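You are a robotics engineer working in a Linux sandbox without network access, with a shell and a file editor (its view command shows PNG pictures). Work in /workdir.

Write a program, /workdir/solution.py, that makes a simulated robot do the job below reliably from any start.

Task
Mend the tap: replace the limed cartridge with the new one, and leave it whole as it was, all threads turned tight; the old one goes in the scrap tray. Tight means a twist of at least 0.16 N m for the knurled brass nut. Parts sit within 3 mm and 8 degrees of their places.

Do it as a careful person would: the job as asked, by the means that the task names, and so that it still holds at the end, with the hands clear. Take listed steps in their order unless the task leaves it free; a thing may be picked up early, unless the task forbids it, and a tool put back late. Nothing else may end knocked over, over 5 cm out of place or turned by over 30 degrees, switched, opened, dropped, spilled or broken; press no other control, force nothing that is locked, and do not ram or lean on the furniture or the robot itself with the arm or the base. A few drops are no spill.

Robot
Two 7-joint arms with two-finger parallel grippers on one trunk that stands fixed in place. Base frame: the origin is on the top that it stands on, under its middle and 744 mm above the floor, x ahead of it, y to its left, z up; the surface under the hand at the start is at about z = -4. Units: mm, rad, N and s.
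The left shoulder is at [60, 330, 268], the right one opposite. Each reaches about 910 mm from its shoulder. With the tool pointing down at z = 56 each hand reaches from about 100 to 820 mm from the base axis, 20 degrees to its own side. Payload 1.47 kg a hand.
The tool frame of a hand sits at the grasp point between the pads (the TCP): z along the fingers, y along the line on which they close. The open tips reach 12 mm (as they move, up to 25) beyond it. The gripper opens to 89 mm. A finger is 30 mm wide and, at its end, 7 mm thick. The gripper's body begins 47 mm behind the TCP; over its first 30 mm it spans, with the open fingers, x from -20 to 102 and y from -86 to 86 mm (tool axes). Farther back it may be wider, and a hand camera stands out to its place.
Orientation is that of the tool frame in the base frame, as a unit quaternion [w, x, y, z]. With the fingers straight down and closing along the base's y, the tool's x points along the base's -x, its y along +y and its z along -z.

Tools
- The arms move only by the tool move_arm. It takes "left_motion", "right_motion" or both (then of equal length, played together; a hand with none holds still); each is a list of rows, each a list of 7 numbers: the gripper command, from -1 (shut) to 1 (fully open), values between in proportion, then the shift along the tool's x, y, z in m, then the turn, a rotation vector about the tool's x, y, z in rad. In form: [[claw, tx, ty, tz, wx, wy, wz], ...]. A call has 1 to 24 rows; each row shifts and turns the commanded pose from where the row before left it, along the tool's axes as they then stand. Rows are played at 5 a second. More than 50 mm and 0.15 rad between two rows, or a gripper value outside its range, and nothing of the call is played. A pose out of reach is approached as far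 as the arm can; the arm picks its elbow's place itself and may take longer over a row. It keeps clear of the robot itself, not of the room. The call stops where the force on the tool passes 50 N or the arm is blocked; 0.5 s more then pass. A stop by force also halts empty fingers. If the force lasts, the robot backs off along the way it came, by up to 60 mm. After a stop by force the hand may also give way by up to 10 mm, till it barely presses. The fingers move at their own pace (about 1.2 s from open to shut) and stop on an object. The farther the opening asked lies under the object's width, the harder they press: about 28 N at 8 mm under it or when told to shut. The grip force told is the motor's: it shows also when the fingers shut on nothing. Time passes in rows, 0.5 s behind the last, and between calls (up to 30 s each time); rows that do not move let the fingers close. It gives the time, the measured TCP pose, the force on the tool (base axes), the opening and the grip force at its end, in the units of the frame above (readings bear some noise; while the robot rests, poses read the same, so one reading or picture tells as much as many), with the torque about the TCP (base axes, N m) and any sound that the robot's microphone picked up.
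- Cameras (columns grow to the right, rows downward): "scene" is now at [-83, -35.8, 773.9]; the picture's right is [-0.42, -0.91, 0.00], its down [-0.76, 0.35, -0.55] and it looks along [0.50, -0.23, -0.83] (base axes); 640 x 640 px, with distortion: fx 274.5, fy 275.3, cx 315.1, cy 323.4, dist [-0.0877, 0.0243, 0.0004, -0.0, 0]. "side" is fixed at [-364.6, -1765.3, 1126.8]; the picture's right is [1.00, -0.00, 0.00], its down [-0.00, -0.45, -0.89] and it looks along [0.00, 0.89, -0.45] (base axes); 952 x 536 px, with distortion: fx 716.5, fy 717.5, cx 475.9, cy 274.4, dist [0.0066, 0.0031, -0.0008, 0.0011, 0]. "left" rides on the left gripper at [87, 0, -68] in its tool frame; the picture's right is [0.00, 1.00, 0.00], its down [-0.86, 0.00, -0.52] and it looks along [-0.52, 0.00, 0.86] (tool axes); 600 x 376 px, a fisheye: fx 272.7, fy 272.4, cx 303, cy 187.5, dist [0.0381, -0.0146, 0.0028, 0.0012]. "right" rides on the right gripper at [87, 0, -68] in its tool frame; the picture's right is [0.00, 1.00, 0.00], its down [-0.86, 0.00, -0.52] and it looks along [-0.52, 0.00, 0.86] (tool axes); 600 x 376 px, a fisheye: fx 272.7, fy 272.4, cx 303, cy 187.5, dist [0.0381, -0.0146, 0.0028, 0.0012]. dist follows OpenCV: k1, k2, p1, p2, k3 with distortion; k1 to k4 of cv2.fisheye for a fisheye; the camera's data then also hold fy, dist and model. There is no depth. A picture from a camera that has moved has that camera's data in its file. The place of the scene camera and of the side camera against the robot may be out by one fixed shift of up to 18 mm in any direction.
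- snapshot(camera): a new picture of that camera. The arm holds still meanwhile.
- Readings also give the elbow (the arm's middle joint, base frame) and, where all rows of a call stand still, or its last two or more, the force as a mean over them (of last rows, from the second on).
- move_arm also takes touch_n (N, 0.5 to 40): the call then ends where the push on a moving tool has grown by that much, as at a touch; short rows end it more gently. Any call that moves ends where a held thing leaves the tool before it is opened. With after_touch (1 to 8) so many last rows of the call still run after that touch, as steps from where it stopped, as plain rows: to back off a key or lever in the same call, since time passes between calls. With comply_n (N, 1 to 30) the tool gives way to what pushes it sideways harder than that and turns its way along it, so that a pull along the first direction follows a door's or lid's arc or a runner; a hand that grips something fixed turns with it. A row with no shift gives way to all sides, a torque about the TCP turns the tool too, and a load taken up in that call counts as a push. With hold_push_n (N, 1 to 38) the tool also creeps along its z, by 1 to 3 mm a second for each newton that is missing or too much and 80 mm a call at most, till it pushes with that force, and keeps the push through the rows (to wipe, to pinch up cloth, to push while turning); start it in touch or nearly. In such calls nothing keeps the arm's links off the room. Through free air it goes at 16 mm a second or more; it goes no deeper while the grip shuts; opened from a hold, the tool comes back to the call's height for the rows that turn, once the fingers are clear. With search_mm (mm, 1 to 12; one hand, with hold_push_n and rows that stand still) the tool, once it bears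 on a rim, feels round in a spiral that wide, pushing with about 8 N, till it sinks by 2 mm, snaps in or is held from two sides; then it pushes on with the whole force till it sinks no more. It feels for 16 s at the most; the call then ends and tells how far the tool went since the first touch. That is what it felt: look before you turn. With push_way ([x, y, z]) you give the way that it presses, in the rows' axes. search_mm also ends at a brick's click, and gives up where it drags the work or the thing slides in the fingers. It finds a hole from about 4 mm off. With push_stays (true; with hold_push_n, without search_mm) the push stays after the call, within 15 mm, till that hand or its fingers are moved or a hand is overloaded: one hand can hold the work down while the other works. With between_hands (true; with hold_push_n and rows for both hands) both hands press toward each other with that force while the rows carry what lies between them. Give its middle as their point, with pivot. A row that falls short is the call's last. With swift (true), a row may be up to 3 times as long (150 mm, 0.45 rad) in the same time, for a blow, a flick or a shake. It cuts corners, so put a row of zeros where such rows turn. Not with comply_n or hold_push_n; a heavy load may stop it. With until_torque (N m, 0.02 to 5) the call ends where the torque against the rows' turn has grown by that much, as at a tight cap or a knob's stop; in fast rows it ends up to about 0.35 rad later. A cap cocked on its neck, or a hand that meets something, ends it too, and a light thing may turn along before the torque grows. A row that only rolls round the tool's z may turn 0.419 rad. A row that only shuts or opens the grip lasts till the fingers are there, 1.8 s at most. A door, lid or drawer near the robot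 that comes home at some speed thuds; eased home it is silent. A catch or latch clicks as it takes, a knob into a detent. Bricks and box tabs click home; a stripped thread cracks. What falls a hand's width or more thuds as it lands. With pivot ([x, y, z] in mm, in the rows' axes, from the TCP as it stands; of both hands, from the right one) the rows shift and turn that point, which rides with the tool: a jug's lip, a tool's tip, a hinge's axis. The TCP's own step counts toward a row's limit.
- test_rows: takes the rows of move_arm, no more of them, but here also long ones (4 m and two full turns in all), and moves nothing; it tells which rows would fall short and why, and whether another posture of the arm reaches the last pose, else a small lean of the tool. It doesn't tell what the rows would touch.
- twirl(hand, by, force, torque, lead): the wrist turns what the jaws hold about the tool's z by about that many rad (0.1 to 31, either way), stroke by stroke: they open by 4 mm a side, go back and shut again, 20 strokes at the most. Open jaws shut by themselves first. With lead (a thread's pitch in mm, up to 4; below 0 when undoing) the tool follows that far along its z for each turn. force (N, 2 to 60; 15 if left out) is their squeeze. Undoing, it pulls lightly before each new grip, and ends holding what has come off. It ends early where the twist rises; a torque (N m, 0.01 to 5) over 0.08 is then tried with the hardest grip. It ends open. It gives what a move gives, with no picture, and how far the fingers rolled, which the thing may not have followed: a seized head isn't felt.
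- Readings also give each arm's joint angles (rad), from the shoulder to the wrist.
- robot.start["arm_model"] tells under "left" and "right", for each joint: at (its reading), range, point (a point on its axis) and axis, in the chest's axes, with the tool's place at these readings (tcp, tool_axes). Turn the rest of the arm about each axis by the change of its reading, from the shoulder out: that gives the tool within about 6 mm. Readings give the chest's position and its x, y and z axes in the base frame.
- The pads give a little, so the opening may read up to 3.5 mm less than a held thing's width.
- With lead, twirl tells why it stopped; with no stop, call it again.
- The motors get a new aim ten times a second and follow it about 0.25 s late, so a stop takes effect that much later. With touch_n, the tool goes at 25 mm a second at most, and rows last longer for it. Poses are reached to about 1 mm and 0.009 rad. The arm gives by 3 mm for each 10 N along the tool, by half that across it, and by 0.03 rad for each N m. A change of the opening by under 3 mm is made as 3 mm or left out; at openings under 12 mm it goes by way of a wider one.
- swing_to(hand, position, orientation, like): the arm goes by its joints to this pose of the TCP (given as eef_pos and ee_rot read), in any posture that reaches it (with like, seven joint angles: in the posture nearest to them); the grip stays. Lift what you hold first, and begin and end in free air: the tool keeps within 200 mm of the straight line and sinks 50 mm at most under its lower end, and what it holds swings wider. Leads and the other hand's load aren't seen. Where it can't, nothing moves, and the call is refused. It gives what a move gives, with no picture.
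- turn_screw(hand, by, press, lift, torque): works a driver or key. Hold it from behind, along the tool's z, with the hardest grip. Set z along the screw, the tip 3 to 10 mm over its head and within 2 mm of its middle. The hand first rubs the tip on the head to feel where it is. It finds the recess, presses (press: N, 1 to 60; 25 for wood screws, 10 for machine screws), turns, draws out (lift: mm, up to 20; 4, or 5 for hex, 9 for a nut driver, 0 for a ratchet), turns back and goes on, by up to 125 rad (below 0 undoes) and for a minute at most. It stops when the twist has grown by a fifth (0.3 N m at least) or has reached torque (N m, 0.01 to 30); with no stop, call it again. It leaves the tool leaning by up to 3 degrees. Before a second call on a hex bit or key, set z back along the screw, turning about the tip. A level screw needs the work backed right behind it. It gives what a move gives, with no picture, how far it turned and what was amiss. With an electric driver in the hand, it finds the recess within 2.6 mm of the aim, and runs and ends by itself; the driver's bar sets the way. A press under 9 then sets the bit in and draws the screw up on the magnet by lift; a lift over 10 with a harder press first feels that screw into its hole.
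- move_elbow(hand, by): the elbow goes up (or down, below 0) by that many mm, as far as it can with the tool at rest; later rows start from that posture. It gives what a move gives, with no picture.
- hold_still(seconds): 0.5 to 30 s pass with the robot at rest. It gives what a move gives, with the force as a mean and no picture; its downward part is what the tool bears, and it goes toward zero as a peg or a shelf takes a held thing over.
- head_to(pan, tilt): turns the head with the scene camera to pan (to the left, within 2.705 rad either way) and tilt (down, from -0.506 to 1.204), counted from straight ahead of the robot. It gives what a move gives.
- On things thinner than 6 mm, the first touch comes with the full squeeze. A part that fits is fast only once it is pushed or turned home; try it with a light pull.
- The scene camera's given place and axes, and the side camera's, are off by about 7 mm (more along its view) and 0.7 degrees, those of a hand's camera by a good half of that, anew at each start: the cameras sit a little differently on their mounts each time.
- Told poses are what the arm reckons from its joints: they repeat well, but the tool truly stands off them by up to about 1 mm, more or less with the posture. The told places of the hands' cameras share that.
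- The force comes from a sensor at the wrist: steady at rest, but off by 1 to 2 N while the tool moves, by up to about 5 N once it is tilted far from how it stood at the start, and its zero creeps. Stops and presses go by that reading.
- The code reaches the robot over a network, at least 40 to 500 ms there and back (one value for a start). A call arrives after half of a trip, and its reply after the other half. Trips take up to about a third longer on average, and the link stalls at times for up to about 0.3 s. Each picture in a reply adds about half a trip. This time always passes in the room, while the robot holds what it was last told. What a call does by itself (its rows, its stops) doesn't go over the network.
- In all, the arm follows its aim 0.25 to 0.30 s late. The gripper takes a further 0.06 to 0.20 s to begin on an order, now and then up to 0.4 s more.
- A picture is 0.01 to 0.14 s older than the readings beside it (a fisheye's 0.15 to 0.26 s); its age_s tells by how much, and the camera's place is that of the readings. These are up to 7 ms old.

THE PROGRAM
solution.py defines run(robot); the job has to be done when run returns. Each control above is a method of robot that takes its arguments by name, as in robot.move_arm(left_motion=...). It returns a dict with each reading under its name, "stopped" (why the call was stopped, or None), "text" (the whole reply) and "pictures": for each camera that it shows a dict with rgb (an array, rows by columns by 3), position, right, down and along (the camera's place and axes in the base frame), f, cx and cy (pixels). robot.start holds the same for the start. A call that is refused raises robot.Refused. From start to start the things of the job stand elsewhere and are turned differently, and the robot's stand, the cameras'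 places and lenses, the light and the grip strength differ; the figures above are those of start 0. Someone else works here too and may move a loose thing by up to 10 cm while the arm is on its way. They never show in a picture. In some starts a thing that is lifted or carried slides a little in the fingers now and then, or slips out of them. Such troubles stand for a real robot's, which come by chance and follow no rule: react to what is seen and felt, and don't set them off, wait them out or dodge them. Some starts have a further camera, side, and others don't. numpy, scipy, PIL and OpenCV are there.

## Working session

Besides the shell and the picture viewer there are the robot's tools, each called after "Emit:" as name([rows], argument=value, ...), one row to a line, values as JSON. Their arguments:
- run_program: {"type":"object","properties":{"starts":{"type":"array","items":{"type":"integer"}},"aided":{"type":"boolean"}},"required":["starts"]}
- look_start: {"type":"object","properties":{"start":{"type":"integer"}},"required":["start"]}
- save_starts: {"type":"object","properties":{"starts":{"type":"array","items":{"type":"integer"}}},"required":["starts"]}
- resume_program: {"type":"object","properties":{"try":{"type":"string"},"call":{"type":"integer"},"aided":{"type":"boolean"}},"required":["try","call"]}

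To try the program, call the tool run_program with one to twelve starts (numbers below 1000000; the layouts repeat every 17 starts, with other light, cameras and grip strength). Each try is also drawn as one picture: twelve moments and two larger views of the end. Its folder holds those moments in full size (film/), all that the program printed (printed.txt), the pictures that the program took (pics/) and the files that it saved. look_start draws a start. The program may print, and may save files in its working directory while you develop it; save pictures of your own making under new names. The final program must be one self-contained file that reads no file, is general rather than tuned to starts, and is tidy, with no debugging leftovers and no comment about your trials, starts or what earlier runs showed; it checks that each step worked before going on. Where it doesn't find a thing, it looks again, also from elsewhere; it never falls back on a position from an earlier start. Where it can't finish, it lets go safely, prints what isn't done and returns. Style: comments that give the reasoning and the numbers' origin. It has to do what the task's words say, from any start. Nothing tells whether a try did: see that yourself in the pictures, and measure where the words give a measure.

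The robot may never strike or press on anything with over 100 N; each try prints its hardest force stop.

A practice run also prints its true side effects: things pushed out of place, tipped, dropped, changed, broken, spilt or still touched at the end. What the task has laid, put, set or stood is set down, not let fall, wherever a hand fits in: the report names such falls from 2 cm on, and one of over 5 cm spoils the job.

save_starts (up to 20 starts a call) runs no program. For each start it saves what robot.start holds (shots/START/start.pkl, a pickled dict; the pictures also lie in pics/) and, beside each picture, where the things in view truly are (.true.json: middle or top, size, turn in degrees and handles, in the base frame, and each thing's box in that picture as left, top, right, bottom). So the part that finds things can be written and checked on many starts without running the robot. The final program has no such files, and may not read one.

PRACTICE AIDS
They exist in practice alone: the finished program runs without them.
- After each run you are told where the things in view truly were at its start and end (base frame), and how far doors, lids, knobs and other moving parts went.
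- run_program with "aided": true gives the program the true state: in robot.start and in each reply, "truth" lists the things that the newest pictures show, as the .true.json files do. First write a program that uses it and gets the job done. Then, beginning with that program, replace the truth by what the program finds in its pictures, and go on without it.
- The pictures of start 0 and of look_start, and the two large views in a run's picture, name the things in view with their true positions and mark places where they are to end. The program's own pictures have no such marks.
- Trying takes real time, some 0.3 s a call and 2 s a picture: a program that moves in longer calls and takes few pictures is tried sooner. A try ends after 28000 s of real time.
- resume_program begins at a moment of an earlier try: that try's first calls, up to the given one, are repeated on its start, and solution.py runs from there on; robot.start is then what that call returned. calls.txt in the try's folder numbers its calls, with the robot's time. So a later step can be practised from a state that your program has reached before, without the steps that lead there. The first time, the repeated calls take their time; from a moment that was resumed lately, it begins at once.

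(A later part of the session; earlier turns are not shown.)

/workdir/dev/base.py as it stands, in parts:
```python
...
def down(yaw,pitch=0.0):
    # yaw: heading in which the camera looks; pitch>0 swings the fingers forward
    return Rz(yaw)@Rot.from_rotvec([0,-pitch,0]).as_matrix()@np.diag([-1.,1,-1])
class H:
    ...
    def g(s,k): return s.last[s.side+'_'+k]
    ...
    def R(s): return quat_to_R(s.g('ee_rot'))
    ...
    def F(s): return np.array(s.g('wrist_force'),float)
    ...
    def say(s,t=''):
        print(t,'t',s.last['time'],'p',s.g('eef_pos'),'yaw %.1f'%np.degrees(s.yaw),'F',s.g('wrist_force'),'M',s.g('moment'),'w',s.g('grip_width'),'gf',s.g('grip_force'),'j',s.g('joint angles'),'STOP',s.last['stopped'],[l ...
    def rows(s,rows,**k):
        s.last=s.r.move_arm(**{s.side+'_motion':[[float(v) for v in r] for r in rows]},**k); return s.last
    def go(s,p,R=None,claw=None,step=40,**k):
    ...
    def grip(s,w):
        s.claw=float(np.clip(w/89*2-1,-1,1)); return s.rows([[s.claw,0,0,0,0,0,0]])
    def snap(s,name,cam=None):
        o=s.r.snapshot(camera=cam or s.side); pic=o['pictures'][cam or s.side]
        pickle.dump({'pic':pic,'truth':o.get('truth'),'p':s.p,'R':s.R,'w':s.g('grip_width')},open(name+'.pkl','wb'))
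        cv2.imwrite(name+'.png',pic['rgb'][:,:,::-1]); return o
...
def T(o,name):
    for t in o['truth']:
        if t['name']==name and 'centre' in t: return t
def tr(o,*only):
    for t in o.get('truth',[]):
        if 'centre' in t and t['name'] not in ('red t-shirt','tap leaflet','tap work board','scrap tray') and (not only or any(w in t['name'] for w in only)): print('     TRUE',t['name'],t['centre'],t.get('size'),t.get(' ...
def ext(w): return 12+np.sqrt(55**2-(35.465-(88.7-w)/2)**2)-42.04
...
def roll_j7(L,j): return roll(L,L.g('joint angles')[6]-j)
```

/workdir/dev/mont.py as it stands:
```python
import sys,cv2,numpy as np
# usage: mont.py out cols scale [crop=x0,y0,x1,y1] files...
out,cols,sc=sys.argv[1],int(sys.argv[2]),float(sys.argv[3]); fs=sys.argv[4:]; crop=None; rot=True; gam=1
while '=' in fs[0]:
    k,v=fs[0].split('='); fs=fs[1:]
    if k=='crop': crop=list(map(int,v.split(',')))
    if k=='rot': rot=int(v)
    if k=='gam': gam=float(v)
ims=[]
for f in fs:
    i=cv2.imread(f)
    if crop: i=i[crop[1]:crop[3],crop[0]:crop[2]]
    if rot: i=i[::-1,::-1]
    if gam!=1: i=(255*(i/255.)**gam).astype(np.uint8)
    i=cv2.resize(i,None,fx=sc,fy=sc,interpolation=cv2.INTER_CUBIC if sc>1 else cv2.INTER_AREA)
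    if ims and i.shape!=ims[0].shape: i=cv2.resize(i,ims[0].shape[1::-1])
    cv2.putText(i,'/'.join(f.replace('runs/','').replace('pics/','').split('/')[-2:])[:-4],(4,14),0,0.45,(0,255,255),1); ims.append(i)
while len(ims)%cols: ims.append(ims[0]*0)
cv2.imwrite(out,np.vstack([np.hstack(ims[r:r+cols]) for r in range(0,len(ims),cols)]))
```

Emit:
resume_program(try="005_start0", call=48, aided=true)

```text
start 0: the program ran to its end; ended at 120 s after 54 calls; force stops 0; side effects: tp nut is still touched; picture: runs/007_start0/film.png
truly, at the start (base frame, mm): new cartridge middle [382.0, -273.0, 47.0], turned 80.0 degrees; chrome tap cover middle [266.0, -102.0, 100.0], turned -76.0 degrees; black tap lever middle [237.0, -110.0, 140.0], turned -76.0 degrees; scrap tray top [258.0, -275.0, 12.0], turned -76.0 degrees; tap leaflet middle [528.0, -71.0, 129.0], turned -78.0 degrees; basin tap body middle [241.0, -108.0, 50.0], turned -76.0 degrees; tap work board middle [275.0, -100.0, 9.0], turned -76.0 degrees; red t-shirt middle [378.0, -714.0, 28.0], its own corners (two of the hem, then the upper outer ends) [[302.0, -738.0, -3.0], [370.0, -712.0, -3.0], [449.0, -797.0, -3.0], [305.0, -653.0, -3.0]], the middle of its top edge [464.0, -715.0, 1.0], 21% lying open; scrap tray middle [258.0, -275.0, 21.0], turned -76.0 degrees
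truly, at the end (base frame, mm): new cartridge middle [382.0, -273.0, 47.0], turned 80.0 degrees; knurled brass nut middle [266.0, -102.0, 114.0], turned -141.0 degrees; chrome tap cover middle [304.0, 93.0, 30.0], turned -82.0 degrees; black tap lever middle [207.0, 151.0, 21.0], turned -76.0 degrees; limed cartridge middle [266.0, -102.0, 107.0], turned -76.0 degrees; scrap tray top [258.0, -275.0, 12.0], turned -76.0 degrees; basin tap body middle [242.0, -108.0, 50.0], turned -76.0 degrees; tap work board middle [275.0, -100.0, 9.0], turned -76.0 degrees; scrap tray middle [258.0, -275.0, 21.0], turned -76.0 degrees; tap leaflet middle [528.0, -71.0, 129.0], turned -78.0 degrees
f 27.2 j [0.827, 0.185, 0.305, 2.168, -0.073, 0.799, -0.031] STOP None []
  roll t 101.9 p [265.4, -101.6, 116.6] yaw 179.7 F [-3.0, 1.7, 0.8] M [-0.05, -0.04, -0.04] w 46.8 gf 27.1 j [0.995, 0.178, 0.134, 2.168, -0.026, 0.798, 1.136] STOP None []
  roll t 103.1 p [265.8, -102.2, 116.9] yaw -111.8 F [-0.8, -0.7, -0.5] M [-0.02, 0.0, 0.0] w 46.8 gf 26.6 j [1.086, 0.176, 0.04, 2.168, -0.009, 0.796, 2.325] STOP None []
     TRUE knurled brass nut [266.0, -102.0, 105.0] [47.0, 47.0, 36.0] -56.0 0 [87.0, 123.0]
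pull t 104.0 p [266.1, -102.2, 118.6] yaw -111.8 F [-0.8, -0.5, -0.8] M [-0.02, -0.02, 0.01] w 46.8 gf 26.6 j [1.084, 0.175, 0.042, 2.164, -0.009, 0.803, 2.323] STOP None []
grip t 111.1 p [265.9, -102.2, 116.5] yaw -26.8 F [-0.2, -0.1, 0.2] M [0.02, -0.03, 0.01] w 46.8 gf 27.5 j [0.653, 0.202, 0.489, 2.164, -0.136, 0.805, -2.382] STOP None []
  roll t 112.3 p [265.7, -102.3, 116.5] yaw 41.9 F [-0.1, 0.0, 0.2] M [0.01, 0.0, 0.0] w 46.8 gf 27.2 j [0.757, 0.194, 0.379, 2.161, -0.099, 0.806, -1.21] STOP None []
  roll t 113.5 p [265.7, -102.1, 117.1] yaw 110.6 F [0.1, -0.3, 0.1] M [0.03, 0.02, 0.0] w 46.8 gf 27.5 j [0.855, 0.185, 0.278, 2.164, -0.065, 0.803, -0.04] STOP None []
  roll t 114.8 p [266.2, -102.1, 117.4] yaw 179.5 F [-0.2, 0.0, -0.2] M [0.01, -0.01, 0.0] w 46.8 gf 27.6 j [0.949, 0.18, 0.18, 2.164, -0.04, 0.801, 1.147] STOP None []
  roll t 116.1 p [266.1, -102.1, 117.5] yaw -111.4 F [-0.1, -0.1, 0.1] M [0.01, -0.01, 0.0] w 46.8 gf 28.1 j [1.04, 0.176, 0.086, 2.168, -0.019, 0.798, 2.334] STOP None []
     TRUE knurled brass nut [266.0, -102.0, 106.0] [47.0, 47.0, 36.0] -141.0 0 [88.0, 124.0]
pull t 117.1 p [266.1, -101.8, 120.1] yaw -111.8 F [-0.1, -0.1, -0.9] M [0.01, -0.02, 0.01] w 46.8 gf 27.4 j [1.04, 0.171, 0.087, 2.166, -0.017, 0.805, 2.33] STOP None []
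     TRUE knurled brass nut [266.0, -102.0, 109.0] [47.0, 47.0, 36.0] -141.0 0 [91.0, 127.0]
pull t 118.0 p [266.2, -101.8, 121.9] yaw -111.8 F [-0.1, -0.1, -0.9] M [0.01, -0.02, 0.0] w 46.8 gf 27.7 j [1.04, 0.168, 0.087, 2.162, -0.017, 0.81, 2.328] STOP None []
pull t 118.8 p [266.2, -102.0, 123.8] yaw -111.8 F [-0.2, -0.1, -0.9] M [0.02, -0.02, 0.0] w 46.8 gf 27.7 j [1.038, 0.164, 0.087, 2.161, -0.017, 0.815, 2.328] STOP None []
pull t 119.7 p [266.1, -102.0, 125.5] yaw -111.8 F [-0.2, -0.1, -0.7] M [0.01, -0.03, 0.0] w 46.8 gf 27.0 j [1.038, 0.162, 0.087, 2.159, -0.017, 0.82, 2.328] STOP None []
     TRUE knurled brass nut [266.0, -102.0, 114.0] [47.0, 47.0, 36.0] -141.0 0 [96.0, 132.0]
```

```bash
cd /workdir; d=$(ls -d runs/*|tail -1); echo $d; sed 's/j \[\([^,]*\),.*, \([^,]*\)\] STOP/j \1 \2/' $d/printed.txt ; tail -1 $d/calls.txt
```

```text
runs/007_start0
 t 57.0 p [265.6, -102.9, 112.1] yaw -26.9 F [-0.1, 0.2, 0.2] M [-0.03, -0.02, 0.0] w 60.5 gf 0.0 j 0.641 -2.379 None []
grip t 59.0 p [265.9, -102.0, 111.4] yaw -26.7 F [0.0, 0.1, 0.3] M [0.01, -0.03, -0.01] w 46.1 gf 27.4 j 0.641 -2.377 None []
  roll t 60.2 p [265.8, -101.7, 111.8] yaw 42.1 F [-0.4, 0.3, 0.3] M [-0.01, -0.03, -0.01] w 46.1 gf 26.8 j 0.752 -1.206 None []
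  roll t 61.5 p [265.8, -101.6, 112.2] yaw 111.0 F [-2.0, 1.8, 1.2] M [-0.01, -0.04, -0.04] w 46.1 gf 27.2 j 0.857 -0.026 None []
  roll t 62.8 p [265.7, -101.9, 112.6] yaw 179.7 F [-2.4, 1.8, 1.3] M [-0.03, -0.05, -0.04] w 46.1 gf 27.1 j 0.956 1.15 None []
  roll t 64.0 p [265.6, -102.1, 113.2] yaw -111.6 F [-1.0, -0.4, -0.1] M [0.03, -0.01, -0.01] w 46.1 gf 27.7 j 1.054 2.335 None []
     TRUE knurled brass nut [265.0, -102.0, 101.0] [47.0, 47.0, 36.0] -161.0 0 [83.0, 119.0]
pull t 65.0 p [265.6, -102.1, 113.2] yaw -111.8 F [0.2, -2.1, -5.0] M [-0.02, -0.06, 0.03] w 46.1 gf 27.1 j 1.052 2.334 None []
grip t 71.8 p [266.1, -102.1, 113.0] yaw -27.1 F [-0.1, 0.1, 0.5] M [0.0, -0.01, 0.0] w 45.5 gf 26.7 j 0.599 -2.375 None []
  roll t 73.0 p [266.0, -101.7, 113.4] yaw 42.1 F [-0.6, 0.2, 0.5] M [0.01, -0.01, -0.02] w 45.5 gf 27.1 j 0.716 -1.199 None []
  roll t 74.3 p [265.7, -101.6, 113.6] yaw 110.7 F [-1.9, 1.7, 1.3] M [0.0, -0.04, -0.04] w 45.5 gf 27.1 j 0.887 -0.035 None []
  roll t 75.5 p [265.5, -101.9, 114.0] yaw 179.7 F [-2.3, 1.2, 0.9] M [0.02, -0.04, -0.02] w 45.5 gf 26.5 j 0.983 1.148 None []
  roll t 76.7 p [265.8, -102.2, 114.5] yaw -111.9 F [-0.7, 0.1, 0.2] M [0.02, -0.02, 0.02] w 45.5 gf 26.9 j 1.073 2.323 None []
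     TRUE knurled brass nut [265.0, -102.0, 102.0] [47.0, 47.0, 36.0] 114.0 0 [84.0, 120.0]
pull t 77.7 p [265.8, -102.2, 114.5] yaw -111.9 F [0.5, -1.8, -4.7] M [-0.03, -0.03, 0.01] w 45.5 gf 26.9 j 1.072 2.323 None []
grip t 84.9 p [266.2, -102.1, 113.8] yaw -26.9 F [-0.3, 0.0, 0.5] M [0.0, -0.06, 0.01] w 46.4 gf 26.8 j 0.634 -2.384 None []
  roll t 86.3 p [266.1, -101.7, 114.2] yaw 41.9 F [-0.7, 0.0, 0.3] M [0.05, -0.03, -0.03] w 46.4 gf 27.3 j 0.745 -1.208 None []
  roll t 87.5 p [265.7, -101.6, 114.6] yaw 110.9 F [-2.1, 1.8, 1.3] M [-0.01, -0.01, -0.04] w 46.4 gf 27.1 j 0.846 -0.028 None []
  roll t 88.8 p [265.5, -101.9, 115.0] yaw 179.4 F [-2.1, 1.7, 1.0] M [-0.01, -0.02, -0.04] w 46.4 gf 27.0 j 0.944 1.148 None []
  roll t 90.0 p [265.7, -102.2, 115.5] yaw -111.9 F [-0.6, 0.1, 0.0] M [0.02, -0.04, 0.02] w 46.4 gf 27.3 j 1.04 2.332 None []
     TRUE knurled brass nut [266.0, -102.0, 104.0] [47.0, 47.0, 36.0] 29.0 0 [86.0, 122.0]
pull t 90.9 p [265.7, -102.2, 115.5] yaw -112.0 F [0.6, -1.9, -4.9] M [-0.01, -0.05, 0.04] w 46.4 gf 27.1 j 1.04 2.33 None []
grip t 98.2 p [266.3, -102.2, 115.4] yaw -26.8 F [-0.2, -0.1, 0.4] M [0.03, -0.02, 0.0] w 46.8 gf 26.5 j 0.614 -2.375 None []
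  roll t 99.4 p [266.3, -101.7, 115.8] yaw 42.1 F [0.0, 0.5, 0.5] M [-0.01, -0.04, -0.03] w 46.8 gf 27.1 j 0.724 -1.204 None []
  roll t 100.7 p [265.6, -101.2, 116.2] yaw 110.6 F [-2.0, 2.0, 1.3] M [-0.02, -0.03, -0.03] w 46.8 gf 27.2 j 0.827 -0.031 None []
  roll t 101.9 p [265.4, -101.6, 116.6] yaw 179.7 F [-3.0, 1.7, 0.8] M [-0.05, -0.04, -0.04] w 46.8 gf 27.1 j 0.995 1.136 None []
  roll t 103.1 p [265.8, -102.2, 116.9] yaw -111.8 F [-0.8, -0.7, -0.5] M [-0.02, 0.0, 0.0] w 46.8 gf 26.6 j 1.086 2.325 None []
     TRUE knurled brass nut [266.0, -102.0, 105.0] [47.0, 47.0, 36.0] -56.0 0 [87.0, 123.0]
pull t 104.0 p [266.1, -102.2, 118.6] yaw -111.8 F [-0.8, -0.5, -0.8] M [-0.02, -0.02, 0.01] w 46.8 gf 26.6 j 1.084 2.323 None []
grip t 111.1 p [265.9, -102.2, 116.5] yaw -26.8 F [-0.2, -0.1, 0.2] M [0.02, -0.03, 0.01] w 46.8 gf 27.5 j 0.653 -2.382 None []
  roll t 112.3 p [265.7, -102.3, 116.5] yaw 41.9 F [-0.1, 0.0, 0.2] M [0.01, 0.0, 0.0] w 46.8 gf 27.2 j 0.757 -1.21 None []
  roll t 113.5 p [265.7, -102.1, 117.1] yaw 110.6 F [0.1, -0.3, 0.1] M [0.03, 0.02, 0.0] w 46.8 gf 27.5 j 0.855 -0.04 None []
  roll t 114.8 p [266.2, -102.1, 117.4] yaw 179.5 F [-0.2, 0.0, -0.2] M [0.01, -0.01, 0.0] w 46.8 gf 27.6 j 0.949 1.147 None []
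  roll t 116.1 p [266.1, -102.1, 117.5] yaw -111.4 F [-0.1, -0.1, 0.1] M [0.01, -0.01, 0.0] w 46.8 gf 28.1 j 1.04 2.334 None []
     TRUE knurled brass nut [266.0, -102.0, 106.0] [47.0, 47.0, 36.0] -141.0 0 [88.0, 124.0]
pull t 117.1 p [266.1, -101.8, 120.1] yaw -111.8 F [-0.1, -0.1, -0.9] M [0.01, -0.02, 0.01] w 46.8 gf 27.4 j 1.04 2.33 None []
     TRUE knurled brass nut [266.0, -102.0, 109.0] [47.0, 47.0, 36.0] -141.0 0 [91.0, 127.0]
pull t 118.0 p [266.2, -101.8, 121.9] yaw -111.8 F [-0.1, -0.1, -0.9] M [0.01, -0.02, 0.0] w 46.8 gf 27.7 j 1.04 2.328 None []
pull t 118.8 p [266.2, -102.0, 123.8] yaw -111.8 F [-0.2, -0.1, -0.9] M [0.02, -0.02, 0.0] w 46.8 gf 27.7 j 1.038 2.328 None []
pull t 119.7 p [266.1, -102.0, 125.5] yaw -111.8 F [-0.2, -0.1, -0.7] M [0.01, -0.03, 0.0] w 46.8 gf 27.0 j 1.038 2.328 None []
     TRUE knurled brass nut [266.0, -102.0, 114.0] [47.0, 47.0, 36.0] -141.0 0 [96.0, 132.0]
102 119.7 s snapshot
```

```bash
cd /workdir; python3 - <<'E'
import re
s=open('dev/base.py').read()
i=s.index("        print(t,'t'"); j=s.index('\n',i)
s=s[:i]+"""        print(t,'t',s.last['time'],'p',s.g('eef_pos'),'yaw %.1f'%np.degrees(s.yaw),'F',s.g('wrist_force'),'M',s.g('moment'),'w',s.g('grip_width'),'j7',s.g('joint angles')[6],[l[:160] for l in s.last['text'].split('\\n') if not l.startswith(('left','right','chest','head','time'))])"""+s[j:]
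open('dev/base.py','w').write(s)
E
cat > dev/e7.py <<'E'
def run(robot):
    L=H(robot,'left'); Rt=H(robot,'right'); L.claw=-1
    L.go(L.p+z*65,step=10); 
    roll_j7(L,-1.75); L.go(ax+z*180,R); L.say(); L.snap('s0')
    P=ax+u*100+f*90
    L.go(P+z*180,R); L.go(P+z*40,R); 
    L.go(P+z*20,R,step=2,touch_n=3); L.say('touch'); 
    L.grip(58); L.go(P+z*180,R)
    L.go(ax+z*180,R); L.grip(42); L.go(ax+z*(96+ext(29)),R); L.snap('s1'); L.grip(0); L.say('ring'); 
    L.go(ax+z*180,R,step=10); L.say(); tr(L.snap('s2'),'ring','limed'); Rt.snap('r0')
    P=ax+u*120+f*-10
    L.go(P+z*180,R); L.go(P+z*38,R); 
    L.go(P+z*20,R,step=2,touch_n=3); L.say('touch'); 
    L.grip(42); L.go(P+z*70,R); tr(L.snap('s3'),'ring'); L.go(P+z*180,R)
    L.go(ax+z*180,R); L.grip(32); L.go(ax+z*(96+ext(19)),R); L.snap('s4'); L.grip(0); L.say('cart')
    for i in range(5):
        L.rows([[L.claw,0,0,-0.001,0,0,0]]*2); L.say('pull')
    L.go(ax+z*180,R,step=10); L.say(); tr(L.snap('s5'),'limed','body'); Rt.snap('r1')
    P=np.array([258,-275,8.3])
    Rt.go([300,-330,300]); Rt.go([350,-560,350],down(np.radians(60))); Rt.say()
    L.go(P+z*180,R); L.go(P+z*75,R); L.go(P+z*50,R,step=2,touch_n=3); L.say('touch'); L.grip(36); L.go(P+z*130,R); tr(L.snap('s6'),'limed')
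    P=np.array([382,-273,8.3])
    L.go(P+z*130,R); L.snap('s7'); L.go(P+z*(36+ext(19)),R); L.grip(0); L.say('new'); L.go(P+z*180,R); tr(L.snap('s8'),'new')
    L.go(ax+z*180,R); L.go(ax+z*155,R); L.say(); tr(L.snap('s9'),'new')
E
cat dev/base.py dev/e7.py > solution.py
```

```text
(no output)
```

Emit:
resume_program(try="007_start0", call=102, aided=true)

```text
start 0: the program ran to its end; ended at 196 s after 57 calls; force stops 0; side effects: tp cartridge is still touched; tp limed was dropped, not set down; picture: runs/008_start0/film.png
truly, at the start (base frame, mm): new cartridge middle [382.0, -273.0, 47.0], turned 80.0 degrees; chrome tap cover middle [266.0, -102.0, 100.0], turned -76.0 degrees; black tap lever middle [237.0, -110.0, 140.0], turned -76.0 degrees; scrap tray top [258.0, -275.0, 12.0], turned -76.0 degrees; tap leaflet middle [528.0, -71.0, 129.0], turned -78.0 degrees; basin tap body middle [241.0, -108.0, 50.0], turned -76.0 degrees; tap work board middle [275.0, -100.0, 9.0], turned -76.0 degrees; red t-shirt middle [378.0, -714.0, 28.0], its own corners (two of the hem, then the upper outer ends) [[302.0, -738.0, -3.0], [370.0, -712.0, -3.0], [449.0, -797.0, -3.0], [305.0, -653.0, -3.0]], the middle of its top edge [464.0, -715.0, 1.0], 21% lying open; scrap tray middle [258.0, -275.0, 21.0], turned -76.0 degrees
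truly, at the end (base frame, mm): new cartridge middle [266.0, -102.0, 143.0], turned 80.0 degrees; red pressure ring middle [227.0, 11.0, 14.0], turned -60.0 degrees; knurled brass nut middle [328.0, 16.0, 26.0], turned -15.0 degrees; chrome tap cover middle [303.0, 93.0, 30.0], turned -82.0 degrees; black tap lever middle [207.0, 151.0, 21.0], turned -76.0 degrees; limed cartridge middle [262.0, -197.0, 47.0], turned -75.0 degrees; scrap tray top [258.0, -275.0, 12.0], turned -76.0 degrees; basin tap body middle [242.0, -108.0, 50.0], turned -76.0 degrees; tap work board middle [275.0, -100.0, 9.0], turned -76.0 degrees; scrap tray middle [258.0, -275.0, 21.0], turned -76.0 degrees; tap leaflet middle [528.0, -71.0, 129.0], turned -78.0 degrees; red t-shirt middle [378.0, -714.0, 28.0], its own corners (two of the hem, then the upper outer ends) [[302.0, -738.0, -3.0], [370.0, -712.0, -3.0], [449.0, -797.0, -3.0], [305.0, -653.0, -3.0]], the middle of its top edge [464.0, -715.0, 1.0], 21% lying open
 the tool changed by as much as was asked; the commanded pose now lies on the row's line, as far along as the tool got"]
ring t 138.3 p [265.9, -101.9, 129.0] yaw 14.4 F [-0.1, -0.1, 0.4] M [0.01, -0.02, 0.01] w 28.1 j7 -1.709 []
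 t 140.1 p [265.5, -102.5, 188.9] yaw 13.9 F [-0.1, -0.1, 0.0] M [0.01, -0.01, 0.0] w 28.1 j7 -1.749 []
     TRUE red pressure ring [266.0, -102.0, 167.0] [29.0, 29.0, 11.0] -60.0 1 [162.0, 173.0]
     TRUE limed cartridge [266.0, -102.0, 107.0] [30.0, 30.0, 78.0] -76.0 0 [68.0, 147.0]
touch t 145.5 p [227.2, 10.7, 34.9] yaw 14.0 F [-0.1, 0.0, 0.2] M [0.01, -0.03, 0.0] w 28.1 j7 -1.787 ["stopped in row 8 (left hand): the force on the tool changed by as much as was asked; the commanded pose now lies on the row's line, as far along as the tool got"]
     TRUE red pressure ring [227.0, 11.0, 14.0] [29.0, 29.0, 11.0] -60.0 0 [8.0, 19.0]
cart t 154.3 p [265.6, -102.3, 129.4] yaw 14.1 F [0.2, -0.6, 0.4] M [0.01, -0.01, 0.01] w 18.0 j7 -1.705 []
pull t 155.3 p [265.6, -102.3, 129.4] yaw 14.1 F [1.0, -2.4, -4.2] M [-0.04, -0.04, -0.01] w 18.0 j7 -1.705 []
pull t 156.3 p [265.5, -102.0, 129.5] yaw 14.1 F [1.6, -3.4, -8.7] M [-0.13, -0.1, 0.01] w 18.0 j7 -1.705 []
pull t 157.3 p [265.3, -101.3, 130.0] yaw 14.1 F [1.7, -3.4, -9.7] M [-0.18, -0.1, -0.01] w 18.0 j7 -1.707 []
pull t 158.4 p [264.8, -101.7, 131.7] yaw 14.1 F [-0.3, -0.6, -13.0] M [-0.05, 0.02, 0.01] w 18.0 j7 -1.709 []
pull t 159.4 p [265.0, -101.9, 135.3] yaw 14.1 F [-0.4, -0.8, -13.3] M [-0.01, 0.02, 0.01] w 18.0 j7 -1.71 []
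 t 161.2 p [266.3, -102.6, 192.0] yaw 14.1 F [-0.1, -0.2, -0.6] M [0.03, -0.03, 0.01] w 18.0 j7 -1.742 []
     TRUE limed cartridge [267.0, -103.0, 170.0] [30.0, 30.0, 78.0] -76.0 0 [130.0, 209.0]
     TRUE basin tap body [242.0, -108.0, 50.0] [100.0, 150.0, 84.0] -76.0 0 [8.0, 92.0]
 t 165.3 p [350.8, -560.1, 349.7] yaw 59.8 F [-0.1, -0.1, 0.2] M [0.0, -0.02, 0.01] w 88.7 j7 1.426 []
touch t 185.3 p [260.9, -197.5, 190.4] yaw 14.1 F [0.0, 0.1, -0.3] M [-0.01, -0.01, 0.0] w 18.0 j7 -1.576 []
     TRUE limed cartridge [262.0, -197.0, 47.0] [30.0, 30.0, 78.0] -75.0 0 [8.0, 87.0]
new t 191.4 p [381.5, -273.3, 68.3] yaw 14.1 F [-0.3, -0.2, 0.0] M [0.03, -0.01, 0.01] w 18.0 j7 -1.681 []
     TRUE new cartridge [383.0, -274.0, 168.0] [30.0, 30.0, 78.0] 80.0 1 [129.0, 208.0]
 t 195.9 p [265.2, -102.5, 163.5] yaw 14.1 F [-0.1, 0.0, -0.5] M [0.0, -0.01, 0.0] w 18.0 j7 -1.723 []
     TRUE new cartridge [266.0, -102.0, 142.0] [30.0, 30.0, 78.0] 80.0 1 [103.0, 182.0]
```

```bash
cd /workdir; d=$(ls -d runs/*|tail -1); echo $d; head -16 $d/printed.txt ; tail -1 $d/calls.txt;  python3 dev/mont.py /tmp/a.png 4 1.5 crop=150,20,450,360 $d/r?.png $d/s?.png
```

```text
runs/008_start0
 t 125.4 p [266.0, -102.1, 187.8] yaw 14.1 F [-0.1, -0.2, -0.8] M [0.03, -0.02, 0.0] w 46.8 j7 -1.752 []
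touch t 130.5 p [328.1, 16.0, 37.3] yaw 13.8 F [-0.3, 0.0, 0.4] M [0.04, 0.0, 0.01] w 46.8 j7 -1.995 ["stopped in row 8 (left hand): the force on the tool changed by as much as was asked; the commanded pose now lies on the row's line, as far along as the tool got"]
ring t 138.3 p [265.9, -101.9, 129.0] yaw 14.4 F [-0.1, -0.1, 0.4] M [0.01, -0.02, 0.01] w 28.1 j7 -1.709 []
 t 140.1 p [265.5, -102.5, 188.9] yaw 13.9 F [-0.1, -0.1, 0.0] M [0.01, -0.01, 0.0] w 28.1 j7 -1.749 []
     TRUE red pressure ring [266.0, -102.0, 167.0] [29.0, 29.0, 11.0] -60.0 1 [162.0, 173.0]
     TRUE limed cartridge [266.0, -102.0, 107.0] [30.0, 30.0, 78.0] -76.0 0 [68.0, 147.0]
touch t 145.5 p [227.2, 10.7, 34.9] yaw 14.0 F [-0.1, 0.0, 0.2] M [0.01, -0.03, 0.0] w 28.1 j7 -1.787 ["stopped in row 8 (left hand): the force on the tool changed by as much as was asked; the commanded pose now lies on the row's line, as far along as the tool got"]
     TRUE red pressure ring [227.0, 11.0, 14.0] [29.0, 29.0, 11.0] -60.0 0 [8.0, 19.0]
cart t 154.3 p [265.6, -102.3, 129.4] yaw 14.1 F [0.2, -0.6, 0.4] M [0.01, -0.01, 0.01] w 18.0 j7 -1.705 []
pull t 155.3 p [265.6, -102.3, 129.4] yaw 14.1 F [1.0, -2.4, -4.2] M [-0.04, -0.04, -0.01] w 18.0 j7 -1.705 []
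pull t 156.3 p [265.5, -102.0, 129.5] yaw 14.1 F [1.6, -3.4, -8.7] M [-0.13, -0.1, 0.01] w 18.0 j7 -1.705 []
pull t 157.3 p [265.3, -101.3, 130.0] yaw 14.1 F [1.7, -3.4, -9.7] M [-0.18, -0.1, -0.01] w 18.0 j7 -1.707 []
pull t 158.4 p [264.8, -101.7, 131.7] yaw 14.1 F [-0.3, -0.6, -13.0] M [-0.05, 0.02, 0.01] w 18.0 j7 -1.709 []
pull t 159.4 p [265.0, -101.9, 135.3] yaw 14.1 F [-0.4, -0.8, -13.3] M [-0.01, 0.02, 0.01] w 18.0 j7 -1.71 []
 t 161.2 p [266.3, -102.6, 192.0] yaw 14.1 F [-0.1, -0.2, -0.6] M [0.03, -0.03, 0.01] w 18.0 j7 -1.742 []
     TRUE limed cartridge [267.0, -103.0, 170.0] [30.0, 30.0, 78.0] -76.0 0 [130.0, 209.0]
159 196.0 s snapshot
```

View /tmp/a.png

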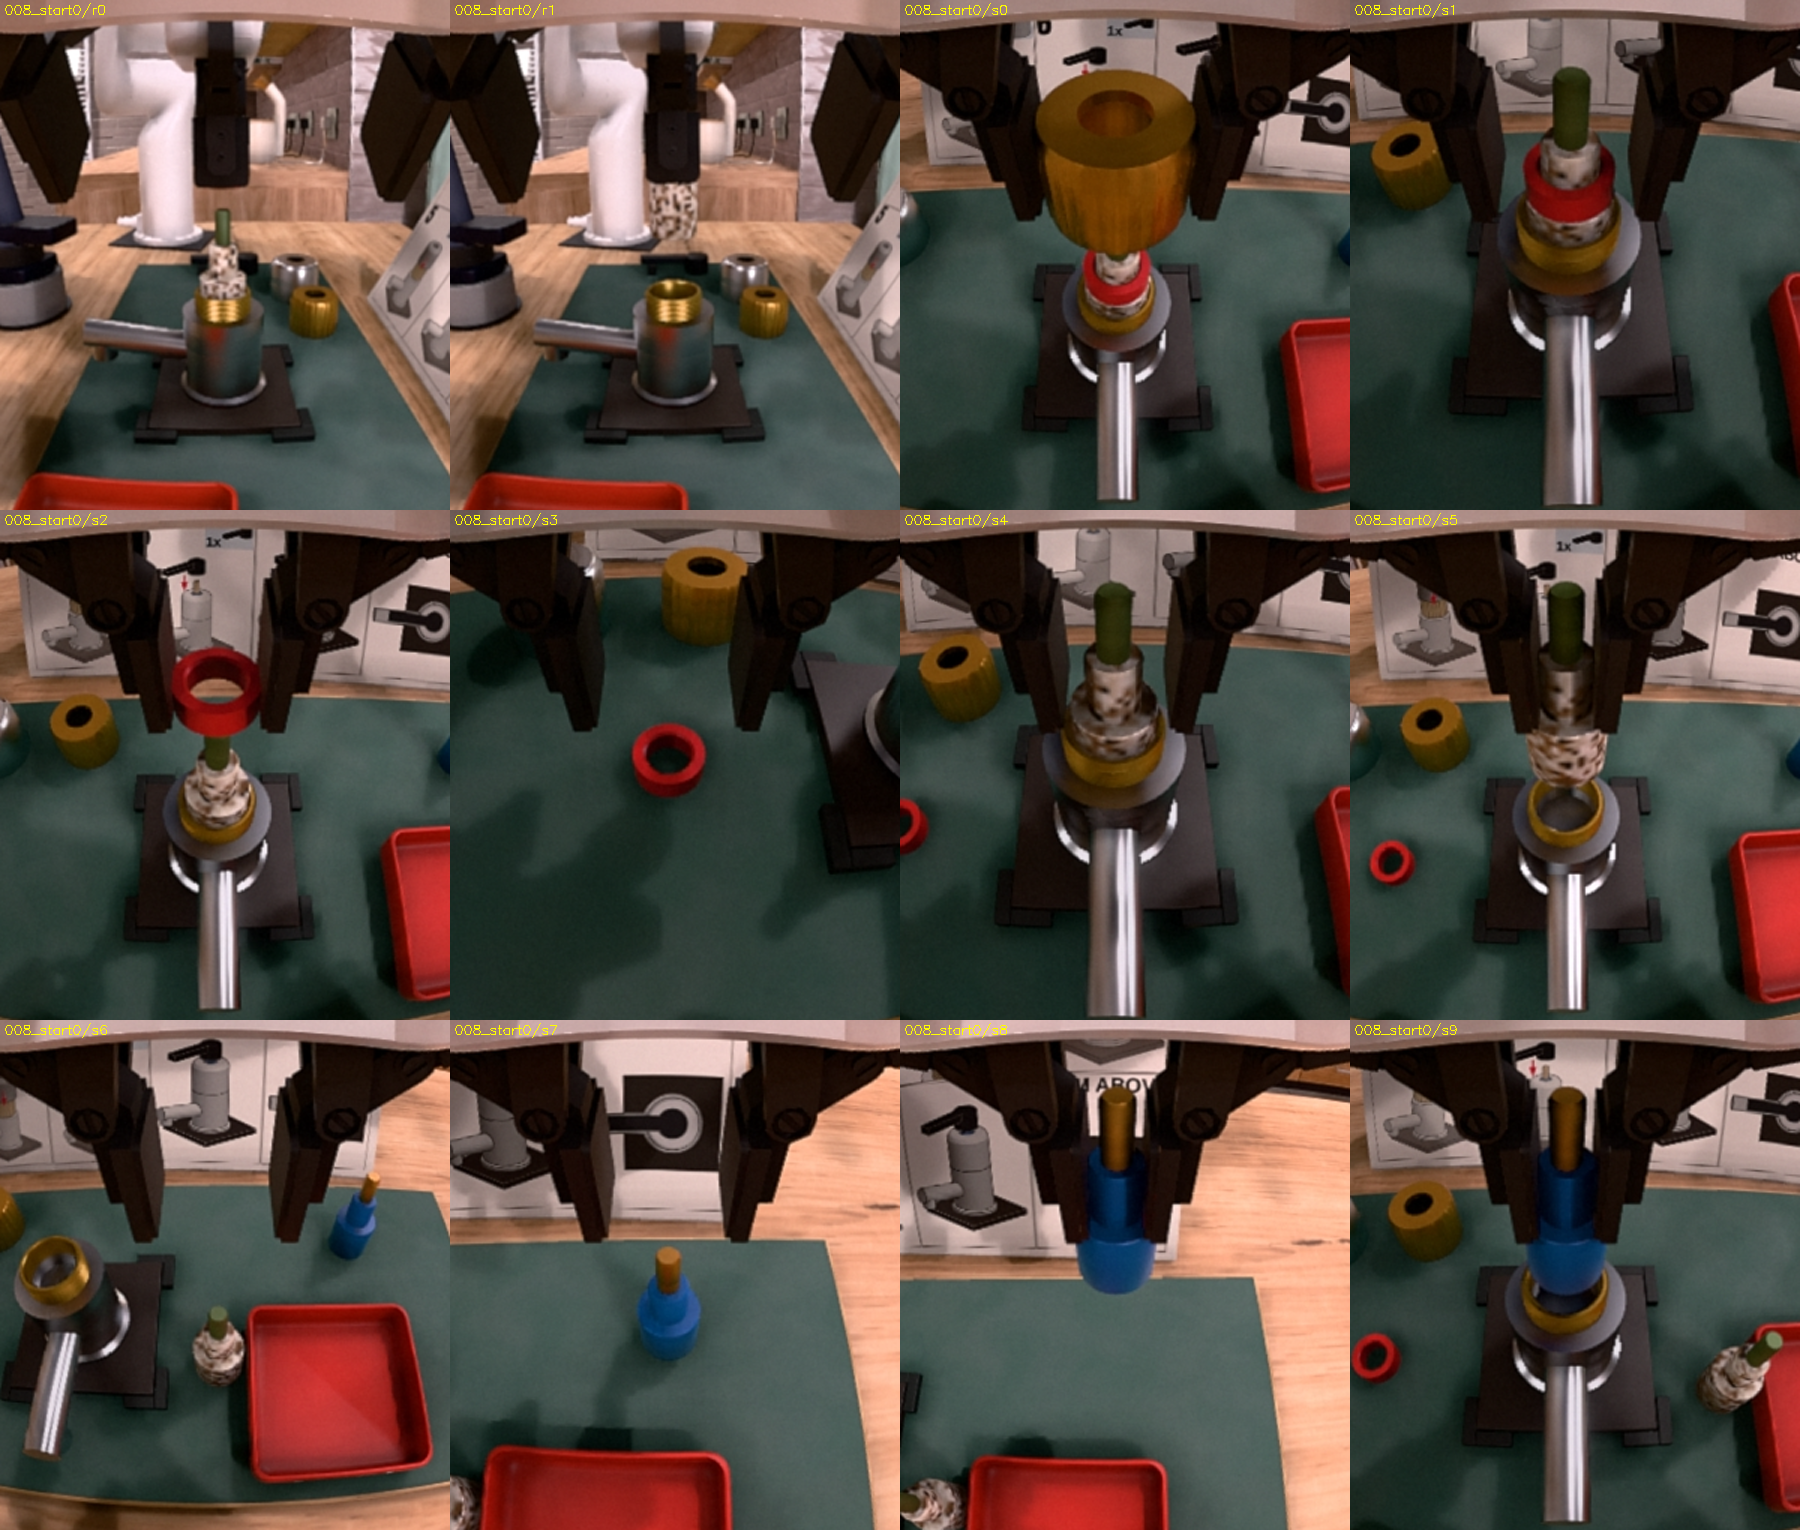

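```bash
cd /workdir; cat > dev/e8.py <<'E'
def test(L,p,R):
    rv=Rot.from_matrix(L.R.T@R).as_rotvec()
    o=L.r.test_rows(**{L.side+'_motion':[[float(v) for v in [L.claw,*(L.R.T@(np.array(p)-L.p)/1000),*rv]]]})
    return o
def run(robot):
    L=H(robot,'left'); Rt=H(robot,'right')
    L.go(ax+z*200,R); L.grip(46)
    L.go(ax+z*(119+ext(32)),R); L.grip(0); 
    L.go(ax+z*200,R,step=8)
    P=ax+u*260+f*35
    L.go(P+z*200,R); L.go(P+z*25,R); L.grip(40); L.go(P+z*200,R)
    P=ax-f*75
    L.go(P+z*200,R); L.go(P+z*68,R,step=20,touch_n=5); L.say(); L.grip(0); L.say()
    for i in range(8):
        L.rows([[L.claw,0,0,-0.001,0,0,0]]*2); L.say('pull'); tr(L.snap('t'),'body')
    L.rows([[L.claw,0,0,0.002,0,0,0]]*8); L.grip(36); L.go(P+z*200,R); L.go(ax+z*200,R); L.grip(18)
    for y in (14,-20,-60,-100,-150,60,120):
        o=test(L,[258,-275,75],down(np.radians(y))); print(y,{k:v for k,v in o.items() if k!='truth'})
    for p in ([258,-275,75],[216,-355,75],[212,-233,75]):
      for y in (30,90,150):
        o=test(Rt,p,down(np.radians(y))); print('R',p,y,o['text'])
E
cat dev/base.py dev/e8.py > solution.py
```

```text
(no output)
```

Emit:
run_program(starts=[0], aided=true)

```text
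start 0: the program ran to its end; ended at 42 s after 49 calls; force stops 0; side effects: none; picture: runs/009_start0/film.png
truly, at the start (base frame, mm): new cartridge middle [382.0, -273.0, 47.0], turned 80.0 degrees; chrome tap cover middle [266.0, -102.0, 100.0], turned -76.0 degrees; black tap lever middle [237.0, -110.0, 140.0], turned -76.0 degrees; scrap tray top [258.0, -275.0, 12.0], turned -76.0 degrees; tap leaflet middle [528.0, -71.0, 129.0], turned -78.0 degrees; basin tap body middle [241.0, -108.0, 50.0], turned -76.0 degrees; tap work board middle [275.0, -100.0, 9.0], turned -76.0 degrees; red t-shirt middle [378.0, -714.0, 28.0], its own corners (two of the hem, then the upper outer ends) [[302.0, -738.0, -3.0], [370.0, -712.0, -3.0], [449.0, -797.0, -3.0], [305.0, -653.0, -3.0]], the middle of its top edge [464.0, -715.0, 1.0], 21% lying open; scrap tray middle [258.0, -275.0, 21.0], turned -76.0 degrees
truly, at the end (base frame, mm): new cartridge middle [382.0, -273.0, 47.0], turned 80.0 degrees; chrome tap cover middle [265.0, -102.0, 100.0], turned -76.0 degrees; black tap lever middle [209.0, 151.0, 21.0], turned -74.0 degrees; limed cartridge middle [265.0, -102.0, 107.0], turned -76.0 degrees; scrap tray top [258.0, -274.0, 12.0], turned -76.0 degrees; basin tap body middle [241.0, -108.0, 50.0], turned -76.0 degrees; tap work board middle [275.0, -100.0, 9.0], turned -76.0 degrees; scrap tray middle [258.0, -274.0, 21.0], turned -76.0 degrees; tap leaflet middle [528.0, -71.0, 129.0], turned -78.0 degrees; red t-shirt middle [378.0, -714.0, 28.0], its own corners (two of the hem, then the upper outer ends) [[302.0, -738.0, -3.0], [370.0, -712.0, -3.0], [449.0, -797.0, -3.0], [305.0, -653.0, -3.0]], the middle of its top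 edge [464.0, -715.0, 1.0], 21% lying open
0] [100.0, 150.0, 84.0] -76.0 2 [8.0, 95.0]
pull t 29.8 p [193.5, -118.5, 80.7] yaw 13.9 F [2.6, -5.3, -12.4] M [-0.25, 0.14, -0.13] w 20.9 j7 -1.496 []
     TRUE basin tap body [242.0, -106.0, 53.0] [100.0, 150.0, 84.0] -76.0 2 [8.0, 98.0]
pull t 30.9 p [193.3, -117.4, 82.2] yaw 13.8 F [3.4, -4.2, -12.6] M [-0.27, 0.1, -0.17] w 20.9 j7 -1.499 []
     TRUE basin tap body [242.0, -106.0, 54.0] [100.0, 150.0, 84.0] -76.0 3 [8.0, 101.0]
pull t 32.1 p [193.9, -117.3, 83.7] yaw 13.7 F [3.1, -2.9, -12.3] M [-0.19, 0.22, -0.2] w 20.9 j7 -1.508 []
     TRUE basin tap body [242.0, -105.0, 55.0] [100.0, 150.0, 84.0] -76.0 4 [8.0, 102.0]
pull t 33.2 p [194.0, -116.3, 85.9] yaw 13.6 F [4.3, -2.4, -12.1] M [-0.15, 0.19, -0.32] w 20.9 j7 -1.513 []
     TRUE basin tap body [242.0, -104.0, 57.0] [100.0, 150.0, 84.0] -76.0 5 [8.0, 106.0]
14 {'stopped': None, 'text': 'every row is in reach', 'every row is in reach': '', 'pictures': {}}
-20 {'stopped': None, 'text': 'every row is in reach', 'every row is in reach': '', 'pictures': {}}
-60 {'stopped': None, 'text': 'every row is in reach', 'every row is in reach': '', 'pictures': {}}
-100 {'stopped': None, 'text': 'every row is in reach', 'every row is in reach': '', 'pictures': {}}
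-150 {'stopped': None, 'text': 'left hand would fall short: row 1 (row 1: joint 7 at its end (1 is at the shoulder); short by 61.0 mm and 0.803 rad; another posture of the arm reaches the last pose)', 'left hand would fall short': 'row 1 (row 1: joint 7 at its end (1 is at the shoulder); short by 61.0 mm and 0.803 rad; another posture of the arm reaches the last pose)', 'pictures': {}}
60 {'stopped': None, 'text': 'every row is in reach', 'every row is in reach': '', 'pictures': {}}
120 {'stopped': None, 'text': 'every row is in reach', 'every row is in reach': '', 'pictures': {}}
R [258, -275, 75] 30 every row is in reach
R [258, -275, 75] 90 every row is in reach
R [258, -275, 75] 150 every row is in reach
R [216, -355, 75] 30 right hand would fall short: row 1 (row 1: joint 4, 7 at its end (1 is at the shoulder); short by 18.0 mm and 0.017 rad; another posture of the arm reaches the last pose)
R [216, -355, 75] 90 every row is in reach
R [216, -355, 75] 150 every row is in reach
R [212, -233, 75] 30 right hand would fall short: row 1 (row 1: the arm would meet the robot's body; short by 36.0 mm and 0.052 rad; another posture of the arm reaches the last pose)
R [212, -233, 75] 90 every row is in reach
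R [212, -233, 75] 150 every row is in reach
```

```bash
cd /workdir; d=$(ls -d runs/*|tail -1); echo $d; head -27 $d/printed.txt
```

```text
runs/009_start0
 t 22.8 p [192.9, -119.6, 76.2] yaw 14.1 F [-0.3, 0.0, 0.2] M [-0.01, -0.04, -0.01] w 40.0 j7 -1.478 []
 t 24.2 p [193.0, -120.4, 76.2] yaw 14.3 F [0.5, -2.4, 0.2] M [-0.05, 0.06, 0.03] w 20.9 j7 -1.468 []
pull t 25.2 p [193.0, -120.3, 76.2] yaw 14.3 F [0.2, -5.5, -5.3] M [-0.09, -0.14, 0.16] w 20.9 j7 -1.468 []
     TRUE basin tap body [241.0, -108.0, 50.0] [100.0, 150.0, 84.0] -76.0 0 [8.0, 92.0]
pull t 26.4 p [193.0, -120.2, 76.4] yaw 14.3 F [0.8, -7.5, -9.5] M [-0.15, -0.17, 0.18] w 20.9 j7 -1.468 []
     TRUE basin tap body [241.0, -108.0, 50.0] [100.0, 150.0, 84.0] -76.0 0 [8.0, 92.0]
pull t 27.5 p [192.9, -119.5, 77.3] yaw 14.3 F [1.4, -7.5, -11.8] M [-0.33, 0.0, 0.06] w 20.9 j7 -1.473 []
     TRUE basin tap body [241.0, -107.0, 51.0] [100.0, 150.0, 84.0] -76.0 1 [8.0, 94.0]
pull t 28.7 p [192.8, -118.8, 78.6] yaw 14.1 F [2.5, -6.0, -12.5] M [-0.29, 0.1, 0.02] w 20.9 j7 -1.482 []
     TRUE basin tap body [241.0, -107.0, 52.0] [100.0, 150.0, 84.0] -76.0 2 [8.0, 95.0]
pull t 29.8 p [193.5, -118.5, 80.7] yaw 13.9 F [2.6, -5.3, -12.4] M [-0.25, 0.14, -0.13] w 20.9 j7 -1.496 []
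     TRUE basin tap body [242.0, -106.0, 53.0] [100.0, 150.0, 84.0] -76.0 2 [8.0, 98.0]
pull t 30.9 p [193.3, -117.4, 82.2] yaw 13.8 F [3.4, -4.2, -12.6] M [-0.27, 0.1, -0.17] w 20.9 j7 -1.499 []
     TRUE basin tap body [242.0, -106.0, 54.0] [100.0, 150.0, 84.0] -76.0 3 [8.0, 101.0]
pull t 32.1 p [193.9, -117.3, 83.7] yaw 13.7 F [3.1, -2.9, -12.3] M [-0.19, 0.22, -0.2] w 20.9 j7 -1.508 []
     TRUE basin tap body [242.0, -105.0, 55.0] [100.0, 150.0, 84.0] -76.0 4 [8.0, 102.0]
pull t 33.2 p [194.0, -116.3, 85.9] yaw 13.6 F [4.3, -2.4, -12.1] M [-0.15, 0.19, -0.32] w 20.9 j7 -1.513 []
     TRUE basin tap body [242.0, -104.0, 57.0] [100.0, 150.0, 84.0] -76.0 5 [8.0, 106.0]
14 {'stopped': None, 'text': 'every row is in reach', 'every row is in reach': '', 'pictures': {}}
-20 {'stopped': None, 'text': 'every row is in reach', 'every row is in reach': '', 'pictures': {}}
-60 {'stopped': None, 'text': 'every row is in reach', 'every row is in reach': '', 'pictures': {}}
-100 {'stopped': None, 'text': 'every row is in reach', 'every row is in reach': '', 'pictures': {}}
-150 {'stopped': None, 'text': 'left hand would fall short: row 1 (row 1: joint 7 at its end (1 is at the shoulder); short by 61.0 mm and 0.803 rad; another posture of the arm reaches the last pose)', 'left hand would fall short': 'row 1 (row 1: joint 7 at its end (1 is at the shoulder); short by 61.0 mm and 0.803 rad; another posture of the arm reaches the last pose)', 'pictures': {}}
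60 {'stopped': None, 'text': 'every row is in reach', 'every row is in reach': '', 'pictures': {}}
120 {'stopped': None, 'text': 'every row is in reach', 'every row is in reach': '', 'pictures': {}}
R [258, -275, 75] 30 every row is in reach
R [258, -275, 75] 90 every row is in reach
```

```bash
cd /workdir; cat > dev/e9.py <<'E'
def probe(L,z0,z1,offs,name):
    for o in offs:
        L.go(ax+f*o+z*z0,R); L.go(ax+f*o+z*z0,R); L.go(ax+f*o+z*z1,R,step=2,touch_n=6); L.say('off %g'%o); 
        L.go(L.p*[1,1,0]+z*(z0+8.3),step=5)
    tr(L.snap(name),name)
def push(L,n):
    for i in range(n):
        L.rows([[L.claw,0,0,0.001,0,0,0]]*3); L.say('push')
        if L.F[2]>24: break
def run(robot):
    L=H(robot,'left'); L.claw=-1
    probe(L,150,135,[1.5,3],'new')
    L.go(ax+z*150,R); L.go(ax+z*142,R); push(L,14); tr(L.snap('s0'),'new','body')
    L.rows([[L.claw,0,0,-0.003,0,0,0]]*3); L.say(); L.grip(42); L.go(ax+z*180,R); tr(L.snap('s1'),'new')
    P=ax+u*120+f*-10
    L.go(P+z*180,R); L.go(P+z*26.6,R); L.grip(0); L.say('ring'); L.go(P+z*180,R); L.go(ax+z*180,R); L.go(ax+z*150,R)
    probe(L,146,134,[1.5,3],'ring')
    L.go(ax+z*146,R); L.go(ax+z*115,R,step=3,touch_n=4); L.say('ring down'); L.grip(42); L.go(ax+z*180,R); tr(L.snap('s2'),'ring')
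    P=ax+u*100+f*90
    L.go(P+z*180,R); L.grip(60); L.go(P+z*29,R); L.grip(0); L.say('nut'); L.go(P+z*180,R); L.go(ax+z*180,R); L.go(ax+z*150,R); L.snap('s3')
E
cat dev/base.py dev/e9.py > solution.py
```

```text
(no output)
```

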